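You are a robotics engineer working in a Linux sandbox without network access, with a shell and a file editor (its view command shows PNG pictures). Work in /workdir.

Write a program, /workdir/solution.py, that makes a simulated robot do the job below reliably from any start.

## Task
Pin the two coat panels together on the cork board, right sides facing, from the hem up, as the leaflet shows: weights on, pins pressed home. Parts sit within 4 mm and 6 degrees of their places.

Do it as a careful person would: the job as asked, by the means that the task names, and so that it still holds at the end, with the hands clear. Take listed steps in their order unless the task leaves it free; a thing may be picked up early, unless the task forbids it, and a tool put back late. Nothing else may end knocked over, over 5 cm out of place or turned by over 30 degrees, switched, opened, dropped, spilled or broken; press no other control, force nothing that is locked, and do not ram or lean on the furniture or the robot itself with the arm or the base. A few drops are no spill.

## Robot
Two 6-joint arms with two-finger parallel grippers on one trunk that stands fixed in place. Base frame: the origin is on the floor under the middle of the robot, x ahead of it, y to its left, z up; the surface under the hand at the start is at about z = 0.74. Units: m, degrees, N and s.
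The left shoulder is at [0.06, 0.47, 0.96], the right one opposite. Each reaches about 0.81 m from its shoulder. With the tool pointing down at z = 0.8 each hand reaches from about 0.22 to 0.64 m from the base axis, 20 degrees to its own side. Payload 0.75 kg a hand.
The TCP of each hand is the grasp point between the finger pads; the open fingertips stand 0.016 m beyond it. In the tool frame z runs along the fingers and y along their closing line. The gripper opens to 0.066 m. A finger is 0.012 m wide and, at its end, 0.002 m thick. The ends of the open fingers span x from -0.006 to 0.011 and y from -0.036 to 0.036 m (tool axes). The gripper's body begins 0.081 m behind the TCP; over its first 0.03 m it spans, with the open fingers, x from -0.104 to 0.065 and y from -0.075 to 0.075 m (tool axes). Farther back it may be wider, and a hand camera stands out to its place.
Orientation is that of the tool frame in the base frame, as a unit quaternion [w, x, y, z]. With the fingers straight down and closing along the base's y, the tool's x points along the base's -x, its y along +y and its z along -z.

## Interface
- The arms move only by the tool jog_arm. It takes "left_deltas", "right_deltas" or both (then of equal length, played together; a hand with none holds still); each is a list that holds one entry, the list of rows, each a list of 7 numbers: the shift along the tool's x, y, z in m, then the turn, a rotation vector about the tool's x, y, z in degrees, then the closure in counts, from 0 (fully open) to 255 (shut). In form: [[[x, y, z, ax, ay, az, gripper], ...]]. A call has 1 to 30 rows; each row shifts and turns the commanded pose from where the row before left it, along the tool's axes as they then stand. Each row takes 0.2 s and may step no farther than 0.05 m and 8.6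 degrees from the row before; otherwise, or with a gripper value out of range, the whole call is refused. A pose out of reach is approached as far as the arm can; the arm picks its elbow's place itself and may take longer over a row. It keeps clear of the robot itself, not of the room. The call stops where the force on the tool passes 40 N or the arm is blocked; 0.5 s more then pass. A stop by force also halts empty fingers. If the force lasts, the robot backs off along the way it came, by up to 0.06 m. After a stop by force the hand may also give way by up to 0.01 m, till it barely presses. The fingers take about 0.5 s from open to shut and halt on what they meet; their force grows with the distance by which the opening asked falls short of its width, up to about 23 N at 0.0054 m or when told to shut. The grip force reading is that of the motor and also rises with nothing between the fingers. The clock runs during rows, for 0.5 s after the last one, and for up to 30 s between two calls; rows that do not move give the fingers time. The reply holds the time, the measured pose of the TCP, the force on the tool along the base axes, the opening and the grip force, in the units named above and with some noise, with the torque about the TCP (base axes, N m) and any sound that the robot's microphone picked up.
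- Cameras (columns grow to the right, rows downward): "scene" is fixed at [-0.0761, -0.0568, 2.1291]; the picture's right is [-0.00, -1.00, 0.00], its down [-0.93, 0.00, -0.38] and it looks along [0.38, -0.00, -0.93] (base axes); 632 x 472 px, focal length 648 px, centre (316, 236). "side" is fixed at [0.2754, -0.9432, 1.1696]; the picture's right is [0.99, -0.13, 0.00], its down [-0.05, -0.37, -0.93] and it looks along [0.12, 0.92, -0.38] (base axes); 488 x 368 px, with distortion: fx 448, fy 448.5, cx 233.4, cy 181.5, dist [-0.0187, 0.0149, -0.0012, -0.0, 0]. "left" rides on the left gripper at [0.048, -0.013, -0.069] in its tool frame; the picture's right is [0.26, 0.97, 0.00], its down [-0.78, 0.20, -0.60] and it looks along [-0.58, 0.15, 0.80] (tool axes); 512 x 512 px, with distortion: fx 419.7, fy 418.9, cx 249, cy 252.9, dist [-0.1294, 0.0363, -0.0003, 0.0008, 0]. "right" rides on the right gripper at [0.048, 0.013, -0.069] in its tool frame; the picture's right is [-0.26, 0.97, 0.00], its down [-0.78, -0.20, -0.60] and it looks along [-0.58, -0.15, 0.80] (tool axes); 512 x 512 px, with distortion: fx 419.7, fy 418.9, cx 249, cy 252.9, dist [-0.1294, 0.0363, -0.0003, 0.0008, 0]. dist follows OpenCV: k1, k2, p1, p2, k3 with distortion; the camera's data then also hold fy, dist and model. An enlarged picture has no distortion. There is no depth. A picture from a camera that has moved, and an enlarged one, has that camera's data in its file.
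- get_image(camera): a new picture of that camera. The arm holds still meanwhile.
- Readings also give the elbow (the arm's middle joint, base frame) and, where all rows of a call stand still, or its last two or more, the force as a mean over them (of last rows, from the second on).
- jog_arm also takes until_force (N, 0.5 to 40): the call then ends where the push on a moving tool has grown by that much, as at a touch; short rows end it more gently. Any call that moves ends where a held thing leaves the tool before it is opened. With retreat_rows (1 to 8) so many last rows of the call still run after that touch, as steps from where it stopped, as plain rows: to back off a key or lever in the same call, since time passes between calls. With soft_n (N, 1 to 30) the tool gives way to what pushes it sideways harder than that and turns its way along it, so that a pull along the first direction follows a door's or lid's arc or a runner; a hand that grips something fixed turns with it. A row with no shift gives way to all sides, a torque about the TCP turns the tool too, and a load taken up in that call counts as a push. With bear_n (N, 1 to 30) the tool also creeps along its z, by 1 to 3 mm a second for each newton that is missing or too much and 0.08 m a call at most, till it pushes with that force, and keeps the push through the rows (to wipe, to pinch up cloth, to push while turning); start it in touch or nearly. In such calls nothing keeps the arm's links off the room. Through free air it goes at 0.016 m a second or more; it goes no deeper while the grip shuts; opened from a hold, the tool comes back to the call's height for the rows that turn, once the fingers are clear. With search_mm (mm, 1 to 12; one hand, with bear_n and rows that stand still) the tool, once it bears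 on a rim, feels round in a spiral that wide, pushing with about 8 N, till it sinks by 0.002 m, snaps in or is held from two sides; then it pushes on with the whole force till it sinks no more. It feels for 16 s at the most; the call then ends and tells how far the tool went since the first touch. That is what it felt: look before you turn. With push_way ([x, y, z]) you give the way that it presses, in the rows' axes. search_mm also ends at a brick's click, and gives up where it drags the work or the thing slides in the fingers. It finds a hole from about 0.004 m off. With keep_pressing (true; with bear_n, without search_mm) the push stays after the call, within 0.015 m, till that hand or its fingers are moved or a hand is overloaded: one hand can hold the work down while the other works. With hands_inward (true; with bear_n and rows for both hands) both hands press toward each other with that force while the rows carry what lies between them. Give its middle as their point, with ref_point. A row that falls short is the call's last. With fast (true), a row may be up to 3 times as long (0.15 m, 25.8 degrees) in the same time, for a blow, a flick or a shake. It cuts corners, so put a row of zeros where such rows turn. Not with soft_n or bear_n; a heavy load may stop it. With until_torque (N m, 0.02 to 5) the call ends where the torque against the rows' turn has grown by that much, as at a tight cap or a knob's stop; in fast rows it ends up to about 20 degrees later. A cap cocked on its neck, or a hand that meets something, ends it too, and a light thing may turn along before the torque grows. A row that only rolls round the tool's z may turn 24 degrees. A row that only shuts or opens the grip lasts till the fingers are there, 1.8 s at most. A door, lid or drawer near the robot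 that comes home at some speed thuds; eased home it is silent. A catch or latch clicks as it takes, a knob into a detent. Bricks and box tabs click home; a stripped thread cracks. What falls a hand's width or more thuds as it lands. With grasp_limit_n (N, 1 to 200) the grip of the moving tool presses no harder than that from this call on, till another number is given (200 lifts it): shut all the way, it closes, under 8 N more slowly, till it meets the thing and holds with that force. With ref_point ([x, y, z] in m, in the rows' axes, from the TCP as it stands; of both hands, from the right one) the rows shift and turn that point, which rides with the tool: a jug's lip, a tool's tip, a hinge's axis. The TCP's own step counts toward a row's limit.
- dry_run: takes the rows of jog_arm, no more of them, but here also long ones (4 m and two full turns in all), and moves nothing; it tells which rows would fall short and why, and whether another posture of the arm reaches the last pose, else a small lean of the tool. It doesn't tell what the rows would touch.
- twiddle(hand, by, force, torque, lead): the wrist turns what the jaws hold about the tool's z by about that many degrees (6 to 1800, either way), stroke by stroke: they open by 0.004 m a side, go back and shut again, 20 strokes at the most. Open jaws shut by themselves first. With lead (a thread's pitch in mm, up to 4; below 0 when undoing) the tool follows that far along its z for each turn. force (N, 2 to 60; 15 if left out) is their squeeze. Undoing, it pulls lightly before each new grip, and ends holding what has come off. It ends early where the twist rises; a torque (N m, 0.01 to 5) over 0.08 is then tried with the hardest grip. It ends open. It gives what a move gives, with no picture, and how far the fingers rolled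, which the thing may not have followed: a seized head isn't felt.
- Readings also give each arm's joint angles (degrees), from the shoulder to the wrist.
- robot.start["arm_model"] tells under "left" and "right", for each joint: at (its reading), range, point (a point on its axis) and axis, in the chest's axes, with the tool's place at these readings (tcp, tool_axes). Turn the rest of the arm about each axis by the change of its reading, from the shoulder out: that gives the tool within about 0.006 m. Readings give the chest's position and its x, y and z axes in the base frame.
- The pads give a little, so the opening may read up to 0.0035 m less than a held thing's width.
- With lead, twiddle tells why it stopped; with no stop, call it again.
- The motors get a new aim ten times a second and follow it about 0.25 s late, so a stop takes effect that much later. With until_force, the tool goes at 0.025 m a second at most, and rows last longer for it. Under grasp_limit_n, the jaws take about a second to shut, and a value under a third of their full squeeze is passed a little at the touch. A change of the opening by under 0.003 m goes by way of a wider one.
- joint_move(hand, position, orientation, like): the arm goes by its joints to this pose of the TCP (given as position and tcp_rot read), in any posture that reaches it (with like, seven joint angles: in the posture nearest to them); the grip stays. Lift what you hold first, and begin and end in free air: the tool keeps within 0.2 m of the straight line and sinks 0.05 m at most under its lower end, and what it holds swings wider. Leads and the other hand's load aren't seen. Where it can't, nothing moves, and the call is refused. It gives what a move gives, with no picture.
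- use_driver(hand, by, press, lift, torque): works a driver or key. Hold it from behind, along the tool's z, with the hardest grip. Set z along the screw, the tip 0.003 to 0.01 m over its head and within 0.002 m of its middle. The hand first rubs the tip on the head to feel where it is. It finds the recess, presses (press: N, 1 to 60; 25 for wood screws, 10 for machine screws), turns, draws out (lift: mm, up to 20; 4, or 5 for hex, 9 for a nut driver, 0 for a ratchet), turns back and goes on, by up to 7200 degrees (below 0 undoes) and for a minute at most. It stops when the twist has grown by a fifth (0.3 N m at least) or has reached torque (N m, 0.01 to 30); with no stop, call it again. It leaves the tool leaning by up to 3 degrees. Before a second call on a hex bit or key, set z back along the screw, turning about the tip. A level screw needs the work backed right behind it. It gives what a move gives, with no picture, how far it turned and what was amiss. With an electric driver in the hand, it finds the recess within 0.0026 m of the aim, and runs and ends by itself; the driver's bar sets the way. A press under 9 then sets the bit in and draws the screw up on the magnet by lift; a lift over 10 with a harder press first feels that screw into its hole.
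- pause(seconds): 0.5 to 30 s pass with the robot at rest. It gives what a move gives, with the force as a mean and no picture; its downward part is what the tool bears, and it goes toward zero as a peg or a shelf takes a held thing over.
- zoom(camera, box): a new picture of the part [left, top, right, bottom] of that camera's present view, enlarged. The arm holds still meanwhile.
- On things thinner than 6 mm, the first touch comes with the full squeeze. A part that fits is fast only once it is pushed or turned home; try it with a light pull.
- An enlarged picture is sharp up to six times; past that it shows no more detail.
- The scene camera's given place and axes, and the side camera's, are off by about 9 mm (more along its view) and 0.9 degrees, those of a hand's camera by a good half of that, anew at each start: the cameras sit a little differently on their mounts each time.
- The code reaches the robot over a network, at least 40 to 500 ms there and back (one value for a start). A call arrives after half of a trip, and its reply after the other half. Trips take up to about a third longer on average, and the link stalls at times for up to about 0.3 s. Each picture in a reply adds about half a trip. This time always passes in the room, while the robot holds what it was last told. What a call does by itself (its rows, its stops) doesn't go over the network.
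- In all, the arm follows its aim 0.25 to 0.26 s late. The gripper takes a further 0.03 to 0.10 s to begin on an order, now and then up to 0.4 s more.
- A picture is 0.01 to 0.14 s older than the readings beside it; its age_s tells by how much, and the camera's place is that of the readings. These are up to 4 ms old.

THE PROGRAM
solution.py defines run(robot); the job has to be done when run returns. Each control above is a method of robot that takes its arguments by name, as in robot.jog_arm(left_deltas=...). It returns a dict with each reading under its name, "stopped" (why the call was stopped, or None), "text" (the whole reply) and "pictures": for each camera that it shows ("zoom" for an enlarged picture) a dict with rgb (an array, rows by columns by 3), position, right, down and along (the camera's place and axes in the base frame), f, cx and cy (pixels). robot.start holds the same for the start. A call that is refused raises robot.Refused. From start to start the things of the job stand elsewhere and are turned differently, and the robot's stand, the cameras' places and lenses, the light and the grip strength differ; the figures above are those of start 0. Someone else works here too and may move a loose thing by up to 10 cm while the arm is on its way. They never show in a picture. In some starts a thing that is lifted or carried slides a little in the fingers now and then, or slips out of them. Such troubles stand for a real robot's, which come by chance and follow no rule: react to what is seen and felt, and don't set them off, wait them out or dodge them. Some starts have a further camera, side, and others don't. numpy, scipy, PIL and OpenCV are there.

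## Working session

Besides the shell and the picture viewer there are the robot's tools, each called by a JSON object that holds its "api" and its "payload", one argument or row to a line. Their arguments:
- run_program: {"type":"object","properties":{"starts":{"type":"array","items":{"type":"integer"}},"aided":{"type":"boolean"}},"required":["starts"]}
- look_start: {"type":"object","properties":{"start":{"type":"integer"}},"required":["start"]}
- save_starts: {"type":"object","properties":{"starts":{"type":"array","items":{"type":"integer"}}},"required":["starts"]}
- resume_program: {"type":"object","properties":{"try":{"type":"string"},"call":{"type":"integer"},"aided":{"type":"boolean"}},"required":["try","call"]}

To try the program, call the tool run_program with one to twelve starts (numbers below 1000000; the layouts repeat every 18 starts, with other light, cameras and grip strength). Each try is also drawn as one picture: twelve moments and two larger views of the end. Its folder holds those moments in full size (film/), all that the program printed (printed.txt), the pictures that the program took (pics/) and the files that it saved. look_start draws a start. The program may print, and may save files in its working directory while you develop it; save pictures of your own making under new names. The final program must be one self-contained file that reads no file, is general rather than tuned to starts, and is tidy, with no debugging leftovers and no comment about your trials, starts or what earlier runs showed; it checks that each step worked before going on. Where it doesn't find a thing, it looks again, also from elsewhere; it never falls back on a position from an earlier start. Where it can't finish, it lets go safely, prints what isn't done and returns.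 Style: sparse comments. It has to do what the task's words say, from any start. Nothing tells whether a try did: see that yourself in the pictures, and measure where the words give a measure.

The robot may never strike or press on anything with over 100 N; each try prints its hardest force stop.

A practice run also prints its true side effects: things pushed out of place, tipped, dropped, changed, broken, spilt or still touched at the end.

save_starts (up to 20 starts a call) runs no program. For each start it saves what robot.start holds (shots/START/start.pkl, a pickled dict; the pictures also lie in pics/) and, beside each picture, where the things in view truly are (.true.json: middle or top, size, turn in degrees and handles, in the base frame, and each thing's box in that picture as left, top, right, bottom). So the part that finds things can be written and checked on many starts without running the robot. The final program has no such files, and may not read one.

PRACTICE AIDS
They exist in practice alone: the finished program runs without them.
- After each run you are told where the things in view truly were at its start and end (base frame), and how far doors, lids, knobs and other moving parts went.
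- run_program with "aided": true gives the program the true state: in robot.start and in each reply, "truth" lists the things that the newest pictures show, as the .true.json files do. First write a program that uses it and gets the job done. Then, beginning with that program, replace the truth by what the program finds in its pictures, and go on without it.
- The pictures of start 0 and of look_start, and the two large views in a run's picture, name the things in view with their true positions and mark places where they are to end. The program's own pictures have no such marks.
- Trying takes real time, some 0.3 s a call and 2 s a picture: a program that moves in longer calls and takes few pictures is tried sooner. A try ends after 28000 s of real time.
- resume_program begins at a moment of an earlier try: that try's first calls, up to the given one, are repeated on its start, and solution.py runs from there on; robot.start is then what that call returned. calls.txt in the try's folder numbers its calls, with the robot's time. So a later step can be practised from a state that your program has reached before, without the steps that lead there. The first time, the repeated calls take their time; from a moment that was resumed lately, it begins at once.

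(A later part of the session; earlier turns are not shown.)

```bash
cd /workdir && cat src/d_vision.py src/e_room.py
```

```text
# ---------------------------------------------------------------- seeing

TEXEL = 0.0005
DRAWS = np.r_[np.zeros((1, 6)), np.random.default_rng(0).normal(size=(400, 6)) * np.linspace(0.2, 1.2, 400)[:, None]]
ON_TABLE = np.array([0.02, 0.02, 1e-5, 1e-5, 1e-5, 0.2])


def plane(low, high, step, z):
    xs, ys = (np.arange(a, b + step / 2, step) for a, b in zip(low[:2], high[:2]))
    return lift(np.stack(np.meshgrid(xs, ys, indexing="ij"), -1), z)


def mosaic(views, points):
    """The colours of a raster of points as the views show them, and where any does."""
    total, weight = np.zeros(points.shape, np.float32), np.zeros(points.shape[:2], np.float32)
    step = norm(points[0, 1] - points[0, 0])
    for view in views:
        rows, columns = np.nonzero(view.shows(view.project(points[::8, ::8]), -30))
        if len(rows):
            part = tuple(slice(max(8 * i.min() - 8, 0), 8 * i.max() + 9) for i in (rows, columns))
            pixels = view.project(points[part])
            w = np.clip(np.minimum(pixels, view.size - 1 - pixels).min(-1), 0, 40) * view.clear(pixels)
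            smooth = blur(view.rgb, max(0.3, 0.4 * step / view.pixel_size(points[part]).min()))
            total[part] += sample(smooth, pixels) * w[..., None]
            weight[part] += w
    return total / np.maximum(weight, 1e-6)[..., None], weight > 0


def excerpt(views, spot, half, step=0.0004):
    """One small view of a spot, pieced together from enlarged pictures of the same camera."""
    pose = views[0].pose
    local = apply(inv(pose), spot)
    rgb, seen = mosaic(views, apply(pose, plane(local - half, local + half, step, local[2]).transpose(1, 0, 2)))
    cx, cy = (half - local[:2]) / step + 0.5
    view = View(dict(zip(("right", "down", "along", "position"), pose[:3].T), rgb=rgb, f=local[2] / step, cx=cx, cy=cy))
    view.mask = seen.astype(np.float32)
    return view


def detail(rgb, mask, limit):
    """Fine contrast, free of lighting, within a mask."""
    mask = cv2.erode(mask.astype(np.uint8), np.ones((5, 5))).astype(np.float32)
    level = np.log(rgb.mean(2) + 8) * mask
    fine, coarse = (blur(level, s) / (blur(mask, s) + 1e-4) for s in (0.8, 4))
    return np.clip(fine - coarse, -limit, limit) * mask, mask


class Pattern:
    """A flat texture whose patches can be found again in pictures."""

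    def __init__(self, texture, cells, green):
        self.texture, self.green = texture, green
        self.cells = np.array([(i, j) for i in cells[0] for j in cells[1]])
        self.places = lift(self.cells * TEXEL)

    def match(self, view, pose, reach, least=0.45, half=16):
        """The patches that were found, and their pixels."""
        world = apply(pose, lift(self.cells * TEXEL))
        steepness = np.maximum(unit(view.pose[:3, 3] - world)[:, 2], 1e-3)
        chosen = np.nonzero(view.clear(view.project(world)) & (view.pixel_size(world) / steepness < 0.0016))[0]
        found, places, r = [], [], int(reach / TEXEL)
        if len(chosen):
            low, high = self.cells[chosen].min(0) - r - half, self.cells[chosen].max(0) + r + half
            rgb, mask = mosaic([view], apply(pose, plane(low * TEXEL, high * TEXEL, TEXEL, 0)))
            if self.green:
                mask &= greenness(blur(rgb, 1.5)) > 0.025
            image, mask = detail(rgb, mask, 0.06 if self.green else 0.25)
            for k in chosen:
                (i, j), (a, b) = self.cells[k] - low, self.cells[k] + np.array(self.texture.shape) // 2
                if mask[i - half:i + half, j - half:j + half].mean() < 0.75:
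                    continue
                score = cv2.matchTemplate(image[i - r - half:i + r + half + 1, j - r - half:j + r + half + 1],
                                          self.texture[a - half:a + half + 1, b - half:b + half + 1],
                                          cv2.TM_CCOEFF_NORMED)
                u, v = np.unravel_index(score.argmax(), score.shape)
                if score[u, v] > least and 0 < min(u, v) and max(u, v) < 2 * r:
                    found.append(k)
                    places.append(self.cells[k] - r + peaks(np.array([score[:, v], score[u]]))[0])
        return np.array(found, int), view.project(apply(pose, lift(np.reshape(places, (-1, 2)) * TEXEL)))


def grid_pattern():
    n, (a, b) = round(GRID / TEXEL), np.round(MAT[2] / TEXEL).astype(int)
    lines = np.zeros((2 * a + 1, 2 * b + 1), np.float32)
    lines[n:-n:n, n:-n] = lines[n:-n, n:-n:n] = 1
    return Pattern(blur(lines, 1) - blur(lines, 4), (range(n - a, a, n), range(n - b, b, n)), True)


def cork_pattern(views, board):
    rgb, seen = mosaic(views, apply(board, plane(BOARD[0], BOARD[2], TEXEL, 0)))
    return Pattern(detail(rgb, seen, 0.25)[0], (range(-260, 313, 38), range(-170, 171, 34)), False)


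def camera_from(sightings, guess, prior, sigma):
    """A camera's pose from (view, points, pixels); also the inlier count and covariance."""
    def residuals(x):
        return np.concatenate([(v.project(p, twisted(prior, x)) - px).ravel() for v, p, px in sightings]) / 0.4

    x, misfit, covariance = fit(residuals, twist_between(prior, guess), sigma)
    return twisted(prior, x), int((norm(misfit.reshape(-1, 2)) < 3).sum()), covariance


def consistent(view, points, pixels):
    """Which matches on one plane agree with each other."""
    if len(points) < 8:
        return np.zeros(len(points), bool)
    seen = view.ground(pixels, points[0, 2])
    inliers = cv2.findHomography(points[:, :2] * 1000, seen[:, :2] * 1000, cv2.RANSAC, 1.0)[1]
    return np.zeros(len(points), bool) if inliers is None else inliers.ravel() > 0


def find_shape(likeness, points, polygon, yaws, border=0.008):
    """Best (score, pose) of a polygon on a raster that is 1 on the thing and 0 off it."""
    step = norm(points[0, 1] - points[0, 0])
    n = int((norm(polygon).max() + border) / step) + 2
    padded = cv2.copyMakeBorder(likeness.astype(np.float32), n, n, n, n, cv2.BORDER_CONSTANT, value=0)
    best = -1, None
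    for yaw in yaws:
        shape = np.zeros((2 * n + 1, 2 * n + 1), np.float32)
        corners = (polygon @ rot(Z, yaw)[:2, :2].T / step + n)[:, ::-1]
        cv2.fillPoly(shape, [np.round(corners * 16).astype(np.int32)], 1, shift=4)
        ring = cv2.dilate(shape, np.ones((3, 3)), iterations=int(border / step)) - shape
        score = cv2.matchTemplate(padded, shape / shape.sum() - 0.6 * ring / ring.sum(), cv2.TM_CCORR)
        at = np.unravel_index(score.argmax(), score.shape)
        if score[at] > best[0]:
            best = score[at], frame(points[at], rot(Z, yaw))
    return best


def edges(view, points, normals, tangents, reach):
    """Going outward across an outline: the first clear edge's pixel, its normal, and if there is one."""
    middle = view.project(points)
    along = view.project(points + tangents) - middle
    across = unit(np.c_[along[:, 1], -along[:, 0]])
    scale = ((view.project(points + 1e-4 * normals) - middle) * across).sum(1) / 1e-4
    across *= np.sign(scale)[:, None]
    span = np.maximum(abs(scale) * reach, 2.5)
    steps = np.arange(-np.ceil(span.max()) - 2, np.ceil(span.max()) + 2.1, 0.5)
    lines = middle[:, None] + across[:, None] * steps[:, None]
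    colours = np.mean([sample(view.soft, lines + k * along[:, None]) for k in np.linspace(-1, 1, 7)], 0)
    strength = norm(np.gradient(colours, axis=1)) * 2 / (colours.mean(2) + 40)
    strength[abs(steps) > span[:, None] + 1] = 0
    inner = strength[:, 1:-1]
    crest = (inner >= strength[:, :-2]) & (inner > strength[:, 2:]) & (abs(steps[1:-1]) <= span[:, None])
    crest &= inner > np.maximum(0.4 * (inner * crest).max(1, keepdims=True), 0.035)
    first = crest.argmax(1)
    offset = steps[first] + 0.5 * peaks(strength[np.arange(len(first))[:, None], first[:, None] + np.arange(3)])[0]
    pixels = middle + across * offset[:, None]
    return pixels, across, crest.any(1) & view.clear(pixels)


def trace(views, outline, pose, sigma, reaches, prior=None):
    """Fits a thing's outline to the edges in the views, with doubts sigma along its own axes.

    Returns the pose and the share of the visible outline that fits.
    """
    prior = pose if prior is None else prior
    x = twist_between(np.eye(4), inv(prior) @ pose)
    for reach in reaches:
        found, visible = [], 0
        for view in views:
            points, normals, tangents, slack = outline(apply(inv(pose), view.pose[:3, 3]), reach, pose)
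            keep = view.clear(view.project(apply(pose, points)))
            if keep.sum() > 2:
                world, turn = apply(pose, points[keep]), pose[:3, :3].T
                pixels, across, good = edges(view, world, normals[keep] @ turn, tangents[keep] @ turn, reach)
                noise = np.hypot(0.3, slack[keep] / view.pixel_size(world))
                found.append((view, points[keep][good], pixels[good], (across / noise[:, None])[good]))
                visible += keep.sum()
        if sum(len(f[1]) for f in found) < 8:
            return pose, 0.0

        def residuals(t):
            at = prior @ twisted(np.eye(4), t)
            return np.concatenate([((v.project(apply(at, p)) - px) * n).sum(1) for v, p, px, n in found])

        x, misfit, _ = fit(residuals, x, sigma, rounds=5)
        pose, share = prior @ twisted(np.eye(4), x), (abs(misfit) < 2.5).sum() / visible
    return pose, share


def retrace(views, outline, guess, sigma, enough=0.8):
    """Traces ever more widely, then from beginnings round the guess, till the outline fits: (pose, share)."""
    spread = np.minimum(sigma, np.repeat([0.002, 0.02], 3))
    beginnings = [(guess, mm(6, 3, 1.5, 1)[skip:]) for skip in (2, 1, 0)]
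    beginnings += [(guess @ twisted(np.eye(4), draw * spread), mm(2.4, 1.5, 1)) for draw in DRAWS[-16:]]
    found = []
    for pose, reaches in beginnings:
        pose, share = trace(views, outline, pose, sigma, reaches, guess)
        strayed = norm(twist_between(np.eye(4), inv(guess) @ pose) / sigma)
        found.append((share - 0.02 * strayed, pose))
        if found[-1][0] > enough:
            break
    return trace(views, outline, max(found, key=lambda f: f[0])[1], sigma, mm(1), guess)


def find_hole(view, mouth):
    """How far a hole seems to lie from its place, across the line of sight; None if it is not clear."""
    rim, inward = rims([np.zeros(3)], HOLE_RADIUS, 24)
    outline = rim, inward, 0.0002 * np.cross(Z, inward), np.full(len(rim), 0.0001)
    places = mouth + plane(mm(-4, -4), mm(4, 4), 0.00015, 0).reshape(-1, 1, 3) @ view.pose[:3, :3].T
    along = doubled(view.project(mouth + rim + outline[2]) - view.project(mouth + rim))
    edged = -np.tensordot(sample(view.grain(0.0002 / view.pixel_size(mouth)), view.project(places + rim)), along) / len(rim)
    within, around = (np.log(sample(view.soft, view.project(places + k * rim))[..., 2] + 30).mean(1) for k in (0.6, 1.5))
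    place = places[np.argmax(edged + around - within), 0]
    hole, share = trace([view], lambda *_: outline, frame(place), np.repeat([0.001, 1e-5], 3), mm(0.8, 0.4))
    ray = unit(mouth - view.pose[:3, 3])
    log('   hole', share, np.cross(ray, np.cross(hole[:3, 3] - mouth, ray)) * 1000)  # DBG
    return np.cross(ray, np.cross(hole[:3, 3] - mouth, ray)) if share > 0.6 else None


def board_outline(eye, reach, pose):
    points, normals = walk(BOARD, 0.008)
    slack = np.where(((eye - points) * normals).sum(1) > 0, 0.002, 0.0004)
    if reach < 0.0045:
        dots, inward = rims(DOTS, 0.0049, 12)
        points, normals, slack = np.r_[points, dots], np.r_[normals, -inward], np.r_[slack, [0.00015] * len(dots)]
    return points, normals, np.cross(Z, normals) * np.clip(4 * slack, 0, 0.003)[:, None], slack


class Panel:
    def __init__(self, name, polygon, face_down):
        self.name, self.polygon, self.face_down = name, polygon, face_down
        self.seat = frame(Z * THICK * (face_down + 0.5))
        self.pose = None
        self.cover = None
        moments = cv2.moments((polygon * 1000).astype(np.float32))
        self.centre = mm(moments["m10"], moments["m01"], 0) / moments["m00"]

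    def outline(self, eye, reach, pose):
        points, normals = walk(self.polygon, 0.004)
        top = np.sign(eye[2]) * THICK / 2
        wall = np.clip((unit(eye - points) * normals).sum(1), 0, 1)
        points[:, 2] = np.where(wall > 0, 0, top)
        slack = 0.00025 + wall * THICK / 2
        if reach < 0.0025:
            rim, inward = rims(HOLES, HOLE_RADIUS, 12)
            points, normals = np.r_[points, lift(rim, top)], np.r_[normals, inward]
            slack = np.r_[slack, [0.0001] * len(rim)]
        keep = np.ones(len(points), bool)
        if self.cover is not None and self.cover.pose is not None:
            keep = outside(self.cover.polygon, apply(inv(self.cover.pose) @ pose, points)) > reach + 0.001
        tangents = np.cross(Z, normals) * np.where(slack > 0.0002, 0.0018, 0.0003)[:, None]
        return points[keep], normals[keep], tangents[keep], slack[keep]

    def corners(self, margin=0.0):
        points, normals = walk(self.polygon, 0.01)
        return apply(self.pose, points + margin * normals)

    def sides(self, x):
        """Where the two long edges are at this distance along the panel."""
        return np.array([np.interp(x, *edge.T) for edge in
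                         (self.polygon[:len(SEAM_EDGE)], self.polygon[len(SEAM_EDGE):][::-1])])

    def boxes(self):
        cuts = np.linspace(self.polygon[:, 0].min(), self.polygon[:, 0].max(), 9)
        return [box(self.pose, (a, min(self.sides(a)[0], self.sides(b)[0]), -THICK / 2),
                    (b, max(self.sides(a)[1], self.sides(b)[1]), THICK / 2)) for a, b in zip(cuts, cuts[1:])]

    def grasps(self, side, depth):
        """Ways to hold the panel by its edges from one side: (cost, place, width, tool pose)."""
        flip = np.eye(3) if side > 0 else rot(X, 180)
        for x in np.arange(-0.08, 0.061, 0.02):
            edges = self.sides(x)
            slopes = np.degrees(np.arctan((self.sides(x + 0.005) - self.sides(x - 0.005)) / 0.01))
            if np.ptp(edges) < FULL_OPENING - 0.006:
                for turn in (0, 180):
                    for tilt in (-36, -20, 0, 20, 32, 42, 50):
                        rotation = lean(side * slopes.mean() + turn, tilt)
                        tool = frame(rotation=flip) @ reaching(flip @ (x, edges.mean(), 0), rotation, depth)
                        cost = ((x - self.centre[0]) / 0.06) ** 2 + (np.ptp(slopes) / 15) ** 2 + (tilt / 60) ** 2
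                        yield cost, x, np.ptp(edges), tool


class Overhead:
    """The fixed camera, set against the mat."""

    def __init__(self, rig):
        self.rig = rig
        self.lens = View(rig.robot.start["pictures"]["scene"])
        self.grid = grid_pattern()
        self.arms = []

    def picture(self, box=None):
        view = self.rig.picture("scene", box)
        view.pose = self.lens.pose
        view.hidden = [piece for arm in self.arms for piece in arm.silhouettes()]
        return view

    def look(self, points, times=5.0):
        """Enlarged pictures that together show all the points."""
        pixels = self.lens.project(np.reshape(points, (-1, 3)))
        pixels, size = pixels[self.lens.shows(pixels)], self.lens.size / times - 8

        def strips(part, axis):
            if not len(part):
                return []
            along = part[:, axis] - part[:, axis].min()
            index = (along * (along.max() // size[axis] + 1) / (along.max() + 1e-6)).astype(int)
            return [part[index == k] for k in np.unique(index)]

        tiles = min(([tile for strip in strips(pixels, a) for tile in strips(strip, 1 - a)] for a in (0, 1)), key=len)
        return [self.picture(zoom_box(self.lens, np.r_[tile - 4, tile + 4], self.lens.size[0] / 6)) for tile in tiles]

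    def find_mat(self):
        """Sets the camera against the mat; returns the mat's pose in the base frame and close views."""
        view = self.rig.picture("scene")
        points = plane((0.05, -0.85), (1.0, 0.85), 0.005, MAT_ABOVE_FLOOR)
        green = (greenness(mosaic([view], points)[0]) > 0.04).astype(np.uint8)
        green = cv2.morphologyEx(cv2.morphologyEx(green, cv2.MORPH_OPEN, np.ones((3, 3))),
                                 cv2.MORPH_CLOSE, np.ones((9, 9)))
        score, mat = find_shape(green, points, MAT, np.arange(-30, 30.1, 1), 0.016)
        if score < 0.3:
            raise Failure("the mat is not in sight")
        rim, normals = walk(MAT, 0.008)
        outline = rim, -normals, 0.003 * np.cross(Z, normals), np.full(len(rim), 0.002)
        view.soft = np.dstack([100 + 1000 * np.clip(greenness(view.soft), 0.01, 0.065)] * 3)
        sloping = trace([view], lambda *_: outline, mat, [0.02] * 6, (0.02, 0.01, 0.006))[0]
        self.lens.pose = prior = inv(sloping) @ view.given
        views, grid = self.look(plane(*WORK_AREA, 0.005, 0), 4.0), self.grid
        for reach in (0.008, 0.004, 0.002):
            matches = [(v, *grid.match(v, np.eye(4), reach, 0.35, 18)) for v in views]
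            self.lens.pose, count, _ = camera_from([(v, grid.places[k], px) for v, k, px in matches],
                                                   self.lens.pose, prior, [0.02] * 6)
            for v in views:
                v.pose = self.lens.pose
        found = np.concatenate([k for _, k, _ in matches])
        log('mat', count, len(found), show(inv(prior) @ self.lens.pose))  # DBG
        if count < max(80, 0.75 * len(found)):
            raise Failure("the mat's grid is not clear")
        # The printed lines are not quite evenly spaced.
        off = np.concatenate([v.ground(px, 0) for v, _, px in matches]) - grid.places[found]
        for axis in (0, 1):
            for line in np.unique(grid.cells[:, axis]):
                on = (grid.cells[found, axis] == line) & (norm(off) < 0.001)
                if on.sum() > 2:
                    grid.places[grid.cells[:, axis] == line, axis] += np.median(off[on, axis])
        mat = view.given @ inv(self.lens.pose)
        return frame(lift(mat[:3, 3], MAT_ABOVE_FLOOR), rot(Z, heading(mat[:, 0]))), views


def find_board(views):
    points = plane(MAT[0] - 0.12, MAT[2] + 0.12, 0.004, CORK)
    rgb = mosaic(views, points)[0]
    cork = (greenness(rgb) < -0.09) & (rgb[..., 2] < 0.8 * rgb[..., 1])
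    return find_shape(cork, points, BOARD, np.arange(-60, 61, 2))[1]


def find_panel(views, panel):
    """Rough poses of a panel, either way up, best first."""
    coarse = plane(*WORK_AREA, 0.003, CORK)
    rgb = mosaic(views, coarse)[0]
    white = np.percentile(rgb[(abs(coarse[..., :2]) < MAT[2]).all(-1)], 98.5, axis=0)
    options = []
    for flip, colour in zip((np.eye(3), rot(X, 180)), (drab, pale) if panel.face_down else (pale, drab)):
        cloth = np.maximum(panel.polygon, (HEM_BAND if colour is pale else -1, -1)) @ flip[:2, :2]
        pose = find_shape(colour(rgb / white), coarse, cloth, np.arange(0, 360, 3))[1]
        corners = apply(pose, lift(cloth))
        fine = plane(corners.min(0) - 0.03, corners.max(0) + 0.03, 0.001, CORK)
        score, pose = find_shape(colour(blur(mosaic(views, fine)[0], 1) / white), fine, cloth,
                                 heading(pose[:, 0]) + np.arange(-3, 3.1, 0.5), 0.004)
        options.append((-score, pose @ frame(rotation=flip)))
    return [pose for _, pose in ranked(options)]


def pale(rgb):
    return np.clip((rgb[..., 2] - 0.6) / 0.25, 0, 1)


def drab(rgb):
    return (abs(greenness(rgb) + 0.03) < 0.05) & (rgb[..., 1] > 0.3) & (rgb[..., 2] < 0.62)


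# ---------------------------------------------------------------- obstacles

def box(pose, low, high, rounding=0.0):
    low, high = np.array(low, float), np.array(high, float)
    return inv(pose @ frame((low + high) / 2)), (high - low) / 2 - rounding, rounding


def slab(pose, polygon, top, bottom=-0.1):
    return box(pose, [*polygon.min(0)[:2], bottom], [*polygon.max(0)[:2], top])


class Room:
    """Rounded boxes to keep clear of."""

    def __init__(self, boxes):
        self.poses, self.halves, self.roundings = (np.array(part) for part in zip(*boxes))

    def gaps(self, points):
        beyond = abs(np.einsum("bij,pj->pbi", self.poses[:, :3, :3], points) + self.poses[:, :3, 3]) - self.halves
        return (norm(np.maximum(beyond, 0)) + np.minimum(beyond.max(-1), 0) - self.roundings).min(1)

    def gap(self, points):
        return self.gaps(points).min()

    def cast(self, points, ways):
        """How far rays go before they meet a box."""
        local = np.einsum("bij,pj->pbi", self.poses[:, :3, :3], points) + self.poses[:, :3, 3]
        way = np.einsum("bij,pj->pbi", self.poses[:, :3, :3], np.atleast_2d(ways)) + 1e-9
        size = (self.halves + self.roundings[:, None]) * np.sign(way)
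        enter, leave = np.maximum((-size - local) / way, 0).max(-1), ((size - local) / way).min(-1)
        return np.where(enter < leave, enter, np.inf).min(1)

    def floor(self, points):
        """The height of what lies under each point."""
        return np.maximum(0.05 - self.cast(lift(points, 0.05), -Z), TABLE)

    def resting(self, panel, pose):
        """The pose that a panel takes when it sinks on what is under it."""
        x = np.arange(-0.138, 0.145, 0.005)
        inside = np.concatenate([np.c_[x, np.array([k, 1 - k]) @ panel.sides(x)] for k in (0.08, 0.36, 0.64, 0.92)])
        points, middle = apply(pose, lift(inside)), apply(pose, panel.centre)
        a, b, height = linprog(Z, -lift(points - middle, 1.0), -self.floor(points), bounds=(-0.5, 0.5)).x
        normal = unit(np.array([-a, -b, 1])) * np.sign(pose[2, 2])
        return placing(panel.centre, lift(middle, height + THICK / 2), swing(pose[:3, 2], normal) @ pose[:3, :3])


def furniture(board, stand):
    here = np.eye(4)
    boxes = [slab(here, 3 * MAT, TABLE), slab(here, MAT, 0), slab(here, BLOCK, BLOCK_TOP),
             slab(here, LEAFLET, 0.28), slab(here, rectangle(0.22, 0.6, 0.3, 0.8), 0.1),
             slab(stand, rectangle(-0.5, BENCH_EDGE, -2, 2), BENCH_TOP, -1),
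             slab(board, BOARD, 0), slab(board, RAIL, RAIL_TOP)]
    boxes += [slab(here, rest, REST_TOP) for rest in RESTS]
    return boxes + [slab(board, circle(stop, STOP_RADIUS), RAIL_TOP) for stop in STOPS]


def crowding(room, pose, opening, rise=0.03 * Z):
    """Grows as the hand comes near things on its way to a pose; infinite if it would hit them."""
    fingers, body = (apply(pose, points) for points in hand_points(opening))
    above = fingers[:, 2] - fingers[:, 2].min()
    near = room.gaps(fingers)
    wanted = np.minimum(0.004, above + 0.0005)
    way = min(room.gap(fingers + unit(rise) * up) for up in (0.004, 0.009, 0.016))
    lack = max((wanted - near).max(), 0.003 - way, (0.012 - room.gap(np.r_[body, body + rise])) / 3, 0)
    return np.inf if lack > 0.0037 or near.min() < -0.0006 else (lack / 0.0018) ** 2
```

```bash
cd /workdir && cat src/e_turned.py src/f_job.py
```

```text
# ---------------------------------------------------------------- pins and weights

ROUGH, SHARP, FINE = mm(1.2, 0.8, 0.5, 0.35), mm(0.5, 0.4, 0.35, 0.35), mm(0.35, 0.25, 0.2, 0.15)
IN_HAND = np.array([0.002, 0.0008, 0.002, 0.02, 0.08, 0])
IN_HOLE = np.array([0.001, 0.001, 0.003, 0.04, 0.04, 0])


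class Turned:
    """A thing that is round about its z axis. The profile runs from foot to top, as (radius, z)."""

    profile, creases, width = None, (), None

    def __init__(self, colour, pose=None, seen_from=None):
        self.colour, self.pose, self.seen_from = colour, pose, seen_from
        self.name = f"{colour} {type(self).__name__.lower()}"
        self.body = self.profile[self.profile[:, 0] > 0.002]
        self.radius = self.body[:, 0].max()
        self.surface = np.concatenate([lift(circle((0, 0), r), z) for r, z in self.body])

    def contour(self, eye):
        """The edges that are seen from a point: places, outward normals and tangents."""
        steps = np.diff(self.profile, axis=0)
        faces, parts = unit(steps)[:, ::-1] * (1, -1), []
        for k, (r, z) in enumerate(self.profile[1:-1], 1):
            out = lift(circle((0, 0), 1, int(r / 0.00013)))
            points = r * out + z * Z
            a, b = (n[0] * out + n[1] * Z for n in faces[k - 1:k + 1])
            below, above = (((eye - points) * n).sum(1, keepdims=True) for n in (a, b))
            rim = np.stack([points, unit(a * abs(above) + b * abs(below)), np.cross(Z, out)], 1)
            parts.append(rim[((below * above < 0) | (k in self.creases) & (below > 0))[:, 0]])
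        for start, step, face in zip(self.profile, steps, faces):
            r, z = (start + np.outer(np.arange(0.0004, norm(step), 0.0008), unit(step))).T[..., None]
            cosine = (r - face[1] / max(face[0], 1e-6) * (eye[2] - z)) / max(norm(eye[:2]), 1e-6)
            for side in (-1, 1):
                bearing = np.arctan2(eye[1], eye[0]) + side * np.arccos(np.clip(cosine, -1, 1))
                out = np.cos(bearing) * X + np.sin(bearing) * Y
                flank = np.stack([r * out + z * Z, face[0] * out + face[1] * Z, unit(step[0] * out + step[1] * Z)], 1)
                parts.append(flank[abs(cosine[:, 0]) < 1])
        points, normals, tangents = np.concatenate(parts).transpose(1, 0, 2)
        rays = (points + 0.0002 * normals)[:, None] + unit(eye - points)[:, None] * np.arange(0, 0.035, 0.001)[:, None]
        seen = (norm(rays[..., :2]) > np.interp(rays[..., 2], *self.profile.T[::-1])).all(1)
        return points[seen], normals[seen], tangents[seen]

    def match(self, view, room, pose, twists, width):
        """For small changes of a pose: how well the contour lies on edges and the colour within it.

        Also the number of the contour's points in view.
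        """
        eye = view.pose[:3, 3]
        rim, _, tangents = self.contour(apply(inv(pose), eye))
        points = np.r_[rim, 0.75 * self.surface[::2]]
        world = apply(pose, points)
        keep = view.clear(view.project(world)) & (room.cast(world + 0.001 * Z, unit(eye - world)) > 0.05)
        count = keep[:len(rim)].sum()
        if count < 10 or count == keep.sum():
            return np.zeros(len(twists)), np.zeros(len(twists)), 0
        points, pixels = points[keep], view.project(world[keep])
        along = view.project(apply(pose, (rim + 1e-4 * tangents)[keep[:len(rim)]])) - pixels[:count]
        slopes = [view.project(apply(pose @ twisted(np.eye(4), 1e-5 * e), points)) - pixels for e in np.eye(6)]
        pixels = pixels + np.tensordot(twists * 1e5, slopes, 1)
        field = view.grain(width / view.pixel_size(pose[:3, 3]))
        return (-np.tensordot(sample(field, pixels[:, :count]), doubled(along)) / count,
                self.likeness(sample(view.soft, pixels[:, count:])).mean(1), count)

    def snap(self, views, room, pose, sigma, widths):
        """The (evidence, pose) that fits best round a pose, with doubts sigma along its own axes."""
        prior, x, sigma = pose, np.zeros(6), np.maximum(sigma, 1e-6)
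        spread, evidence = sigma, 0
        for width in widths:
            twists = DRAWS * spread
            doubt = 0.006 * (((x + twists) / sigma) ** 2).sum(1)
            total = sum(0.0008 * count * (fitting + 0.4 * coloured - 0.7 - doubt) - 1e-6 * doubt
                        for fitting, coloured, count in (self.match(view, room, pose, twists, width) for view in views))
            x, evidence = x + twists[total.argmax()], total.max()
            pose = prior @ twisted(np.eye(4), x)
            spread = np.minimum(sigma, width * np.repeat([1, 0.6 / self.radius], 3))
        return evidence, pose

    def refine(self, views, room, pose, sigma, tilts=(0,)):
        """The pose that fits best, searched for from several beginnings."""
        starts = [(self.snap(views, room, pose @ frame(rotation=rot(Y, tilt)), sigma, widths), tilt)
                  for tilt in tilts for widths in (ROUGH, SHARP)]
        log('   starts', np.array([s[0][0] for s in starts]) * 1000)  # DBG
        (_, pose), _ = max(starts, key=lambda start: start[0][0] - 0.0003 * abs(start[1]))
        return self.snap(views, room, pose, np.minimum(sigma, np.repeat([0.0007, 0.04], 3)), FINE)[1]

    def shown(self, view, room, pose, edged=0.33, tinted=0.0):
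        """Whether a view bears out that the thing has this pose."""
        fitting, coloured, count = self.match(view, room, pose, DRAWS * np.repeat([0.0004, 0], 3), 0.00035)
        log('   shown', self.name, fitting.max(), coloured[fitting.argmax()], count, show(pose), pose[:3, 2])  # DBG
        return count > 25 and fitting.max() > edged and coloured[fitting.argmax()] >= tinted

    def spots(self, rgb, points):
        """Places on a raster that have the thing's colour and edges all round them."""
        r = self.radius / norm(points[0, 1] - points[0, 0])
        strength, n, enclosed = norm(grain(rgb, 1.0)), int(2 * r), 1
        for way in circle((0, 0), r, 8):
            ray = np.zeros((2 * n + 1, 2 * n + 1), np.uint8)
            cv2.line(ray, *(np.round(n + k * way).astype(int).tolist() for k in (0.6, 1.9)), 1)
            enclosed = np.minimum(enclosed, cv2.dilate(strength, ray))
        score = blur(enclosed * self.likeness(rgb), 0.6 * r)
        tops = (score == ndimage.maximum_filter(score, int(3 * r))) & (score > 0.15)
        return points[tops][np.argsort(-score[tops])]

    def settle(self, view, room, spot, ray, widths=ROUGH):
        """The best (evidence, pose) of all the ways that the thing may rest on a line through a spot."""
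        found, results = [], []
        levels = np.unique(room.floor(np.r_[[spot[:2]], circle(spot, 0.015)]).round(3))
        for level in np.unique([*levels, levels[[0, -1]].mean()]):
            for rotation, height, sigma in self.stances():
                guess = frame(spot + ray * (level + height - spot[2]) / ray[2], rotation)
                found.append((*self.snap([view], room, guess, sigma, widths[:2]), sigma, level))
        for _, pose, sigma, level in sorted(found, key=lambda f: -f[0])[:12]:
            evidence, pose = self.snap([view], room, pose, sigma * np.repeat([0.5, 1], 3), widths[1:])
            sunk = max(-room.gap(apply(pose, self.surface)) - 0.0015, 0)
            afloat = np.mean(room.floor(circle(pose[:3, 3], 0.5 * self.radius)) < level - 0.003)
            results.append((evidence - 4 * sunk - 0.004 * afloat - self.oddness(pose, level), pose))
        return max(results, key=lambda result: result[0])

    def oddness(self, pose, level):
        return 0

    def search(self, views, room, points, taken):
        """The poses of all such things on a raster, clearest first, but for those at places taken."""
        eye, results, found = views[0].pose[:3, 3], [], []
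        for spot in self.spots(mosaic(views, points)[0], points):
            free = norm(np.cross(unit(spot - eye), taken - spot)).min() > self.radius
            if free and len(results) < 16 and room.floor([spot])[0] < 0.04:
                view = excerpt(views, spot, 0.018 + self.radius)
                results.append((*self.settle(view, room, spot, spot - eye), view))
        for evidence, pose, view in sorted(results, key=lambda result: -result[0]):
            apart = all(norm((pose - other)[:3, 3]) > 1.8 * self.radius for other in found)
            if evidence > 0.012 and apart and self.shown(view, room, pose, 0.42, 0.55):
                log('   seen', evidence * 1000)  # DBG
                found.append(pose)
        return found

    def grasp(self, cost, tilt, back, height, tighter=0.0):
        """A way to hold the thing by its flanks: (cost, width, tool pose on it)."""
        return cost, self.width - tighter, placing(TIP - back * Z, height * Z, lean(0, tilt))

    def boxes(self):
        r, (low, high) = self.radius, self.body[[0, -1], 1]
        return [box(self.pose @ frame(rotation=rot(Z, yaw)), (-0.94 * r, -0.39 * r, low), (0.94 * r, 0.39 * r, high))
                for yaw in (0, 45, 90, 135)]


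class Pin(Turned):
    profile = mm((0, -19), (0.6, -16.6), (0.6, -8.501), (5.95, -8.5), (5.95, -6.3), (4.8, -5), (4.8, 5.6),
                 (5.95, 7), (5.95, 8.4), (5.2, 9), (0, 9.001))
    creases, width, point, foot = (8,), 0.011, -0.019 * Z, -0.009 * Z
    slants = (90, 0.0055), (55, 0.012), (45, 0.0145), (35, 0.0165), (25, 0.018)
    lying, standing = np.array([0.003, 0, 0.003, 0, 0.12, 0]), np.array([0.003, 0.003, 0, 0.04, 0.04, 0])

    def stances(self):
        for yaw in range(0, 360, 20):
            yield rot(Z, yaw) @ rot(X, 90), 0.0055, self.lying
        for turn in (0, 180):
            yield rot(X, turn), 0.009, self.standing

    def oddness(self, pose, level):
        """A pin stands on its needle in the block or the cork, and on its head elsewhere."""
        return 0.008 * (pose[2, 2] < -0.7) if level > 0.01 else 0.03 * (pose[2, 2] > 0.7)

    def hangs(self):
        """Whether the pin seems to hang by its needle in the side of the block."""
        head, point = outside(BLOCK, apply(self.pose, [0 * Z, self.point]))
        return head > 0.003 and point < -0.003

    def grasps(self, final):
        """Ways to hold a pin: for setting it, with the hand's camera on the needle's side, or else any."""
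        for tilt in (38, 44, 49, 54, 57) if final else (-130, -110, -90, -70, -50, 50, 70, 90, 110, 130):
            shallow = (0.0044 - 0.005 * abs(np.cos(np.radians(tilt)))) / abs(np.sin(np.radians(tilt)))
            cost = ((tilt - 49) / 12) ** 2 if final else ((abs(tilt) - 90) / 50) ** 2
            yield self.grasp(cost, tilt, shallow, 0.0005)
            if final:
                yield self.grasp(cost + 0.7, tilt, shallow, 0.0035)
            elif abs(abs(tilt) - 90) < 30:
                for height in mm(-5.5, 5.5):
                    yield self.grasp(cost + 2, tilt, shallow - 0.0015, height, 0.0025)
        for aside, turn in () if final else product(mm(-4, 0, 4), (0, 180)):
            yield 2.5, 0.017, placing(TIP, (aside, 0.0015, 0), rot(X, 90) @ rot(Z, turn))

    def likeness(self, rgb):
        r, g, b = np.moveaxis(rgb, -1, 0)
        red = (greenness(rgb) < -0.07) & (r - g > 2.5 * (g - b))
        return red if self.colour == "red" else ~red & (greenness(rgb) < 0.025) & (b > 0.68 * r)


class Weight(Turned):
    profile = mm((0, -14.001), (15.5, -14), (15.7, -1.8), (14, -0.5), (7, 1), (7, 12), (9, 15), (6, 19), (0, 19.001))
    creases, width, foot = (6, 7), 0.032, -0.014 * Z

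    def stances(self):
        for doubt in mm(3, 4.5, 6, 7.5):
            yield np.eye(3), 0.014, np.array([doubt, doubt, 0, 0, 0, 0])
        for (tilt, height), yaw in product(((25, 0.011), (104, 0.012)), range(0, 360, 30)):
            yield rot(Z, yaw) @ rot(X, tilt), height, np.array([0.003, 0.003, 0.001, 0.07, 0.07, 0])

    def grasps(self, final):
        for tilt in (-40, -20, 0, 20, 32, 42, 52):
            yield self.grasp((tilt / 50) ** 2, tilt, 0.004, -0.004)

    def likeness(self, rgb):
        return (rgb[..., 2] < 0.55 * rgb[..., 1]) & (greenness(rgb) > -0.25)


# ---------------------------------------------------------------- the job

RISE, HOVER = 0.04 * Z, 0.02 * Z
SLACK = 0.007
OVERRUN = mm(-2, -1, 0)
TUCKED = np.array([-5, 100])
# The stages of setting a pin: the height aimed at, the force, and the height that it must get under.
STROKE = np.c_[mm(13, 4.5, 2, 0, -1.5, -2, -2), (0, 0.5, 3, 5, 7, 10, 14), mm(20, 9.3, 7.3, 5, 4.5, 4.5, 4.5)]
LEVER = 0, 16, 31, 44, 50, 55, 59, 63


def lead_in(tool):
    """From where the hand comes to grip, so that its camera sees the thing ahead of the fingers."""
    return tool[:3, :3] @ mm(-4, 0, -28) + 0.01 * Z


class Job:
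    def __init__(self, robot):
        self.rig = Rig(robot)
        self.left, self.right = self.arms = [Arm(self.rig, name) for name in ("left", "right")]
        self.overhead = Overhead(self.rig)
        self.wide, self.narrow = self.panels = Panel("wide panel", WIDE, False), Panel("narrow panel", NARROW, True)
        self.wide.cover = self.narrow
        self.board = self.cork = None
        self.loose, self.placed = [], []
        self.shunned = []
        self.snapped, self.unsure = None, False

    def park(self, arm):
        q = np.array([arm.side * 58, -12, 112, 0, 70, 0.0])
        if abs(arm.q - q).max() > 5:
            self.travel(arm, q) if self.board is not None else arm.jump(q)

    def things(self):
        return [thing for thing in (*self.panels, *self.loose, *self.placed) if thing.pose is not None]

    def on_board(self, things):
        return [thing for thing in things if outside(BOARD, apply(inv(self.board), thing.pose[:3, 3])) < 0]

    def room(self, *ignored):
        boxes = [box for thing in self.things() if thing not in ignored for box in thing.boxes()]
        return Room(furniture(self.board, self.right.base) + boxes)

    def travel(self, arm, goal, *ignored):
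        """Goes to a posture, by way of higher ones if need be."""
        room, points = self.room(*ignored), np.concatenate([*hand_points(arm.opening), arm.load])
        if room.gap(apply(arm.pose, points)) < 0.028:
            arm.glide(shifted(arm.pose, 0.025 * Z))
        start = arm.q

        def gaps(a, b):
            return [room.gap(apply(arm.pose_at(q), points)) for q in np.linspace(a, b, 3 + int(abs(a - b).max() / 4))]

        for part in (0, 0.15, 0.3, 0.5, 0.8):
            via = [q + part * np.r_[0, TUCKED - q[1:3], 0, 0, 0] for q in (start, goal)]
            across = gaps(*via)
            if min(across) > (0.02 if part else min(0.02, 0.8 * across[0], 0.8 * across[-1])):
                break
        for q in via * bool(part) + [goal]:
            arm.jump(q)

    def approach(self, arm, pose, *ignored, rise=RISE):
        self.travel(arm, *cheapest([arm.access(pose, rise)], f"get there with the {arm.name} hand"), *ignored)

    def only(self, arm=None):
        """Parks the arms, but for this one."""
        for other in self.arms:
            if other is not arm:
                self.park(other)

    def survey(self):
        self.board = self.wide.pose = self.narrow.pose = None
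        self.loose = []
        self.only()
        mat, views = self.overhead.find_mat()
        for arm in self.arms:
            arm.stand = inv(mat) @ arm.shoulder
        self.overhead.arms = self.arms
        self.look_round(views)

    def look_round(self, views):
        self.locate_board(views)
        if not all(arm.fixes for arm in self.arms):
            self.cork = cork_pattern(views, self.board)
        self.loose = []
        for panel in self.panels[::-1]:
            self.locate_panel(views, panel)
        self.find_loose(views, WORK_AREA)

    def locate_board(self, views):
        """Finds the board; where the kit has slid, the working frame goes along. Returns how far it slid."""
        for guess in (self.board, None):
            pose, share = trace(views, board_outline, find_board(views) if guess is None else guess,
                                ON_TABLE, mm(8, 4, 1.5)[guess is not None:])
            log('board', share, show(pose))  # DBG
            if share > 0.6:
                self.board = pose if self.board is None else self.board
                back = self.board @ inv(pose)
                for view in (self.overhead.lens, *views):
                    view.pose = back @ view.pose
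                for arm in self.arms:
                    arm.stand = twisted(back @ arm.base, -arm.errors[:6])
                return norm(apply(pose, DOTS) - apply(self.board, DOTS)).max()
        raise Failure("the cork board is not in sight")

    def fix(self, arm):
        """Finds the hand camera's true pose from the cork and the mat, and recalibrates."""
        view, grid = arm.photo(), self.overhead.grid
        prior, sigma = view.pose, [0.03] * 3 + [0.1] * 3
        if arm.doubt_at(arm.q) > 0.002:
            found, pixels = self.cork.match(view, self.board, 0.045)
            points = apply(self.board, self.cork.places[found])
            good = consistent(view, points, pixels)
            if good.sum() < 10:
                return False
            view.pose = camera_from([(view, points[good], pixels[good])], prior, prior, sigma)[0]
        for reach in (0.006, 0.002):
            (a, on_cork), (b, on_mat) = self.cork.match(view, self.board, reach), grid.match(view, np.eye(4), reach, 0.4, 18)
            sightings = [(view, apply(self.board, self.cork.places[a]), on_cork), (view, grid.places[b], on_mat)]
            view.pose, count, covariance = camera_from(sightings, view.pose, prior, sigma)
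        log('fix', arm.name, arm.q.round(), len(a), len(b), count, 'doubt', round(arm.doubt_at(arm.q) * 1000, 1), 'surprise', show(inv(prior) @ view.pose))  # DBG
        if count < max(12, 0.6 * (len(a) + len(b))):
            return False
        arm.calibrate(arm.q, view.pose, covariance)
        return True

    def viewpoints(self, arm, targets):
        """Postures in which the hand camera looks at one of the targets from well above."""
        options = []
        for target in targets:
            for yaw in range(-135, 136, 45):
                for tilt in (-30, 0, 30):
                    for bank in (-25, 0, 25):
                        turn = lean(arm.bearing(target) + yaw, tilt) @ rot(X, bank)
                        ray = turn @ arm.gaze
                        pose = placing(arm.mount[:3, 3], target + ray * 0.17 / ray[2], turn)
                        q = arm.solve(pose)
                        if q is not None and ray[2] < -0.55 and abs(q[3]) < 75:
                            hand = apply(pose, np.concatenate(hand_points(FULL_OPENING)))
                            if hand[:, 2].min() > 0.075 and abs(hand[:, 0]).max() < 0.22:
                                options.append(q)
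        return options

    def calibrate(self, arm):
        self.only(arm)
        over_cork = self.viewpoints(arm, apply(self.board, mm((-70, 20 * arm.side, 0), (50, 20 * arm.side, 0))))
        over_mat = self.viewpoints(arm, [(x, arm.side * y, 0) for x in (-0.07, 0.07) for y in (0.25, 0.34)])
        for options, count in ((over_cork, 5), (over_cork + over_mat, 9)):
            for _ in range(2 * count):
                if len(arm.fixes) < count and options:
                    if arm.fixes:
                        k = np.argmax([arm.doubt_at(q) for q in options])
                    else:
                        k = np.argmin([abs(q[3]) + abs(q[5]) + abs(q[1] + q[2] + q[4] - 180) for q in options])
                    arm.jump(options.pop(k))
                    self.fix(arm)
        self.only()
        if self.locate_board(self.overhead.look(apply(self.board, DOTS))) > 0.001 or len(arm.fixes) < 6:
            arm.forget()
            raise Failure(f"the {arm.name} hand's camera could not be set against the board")
```

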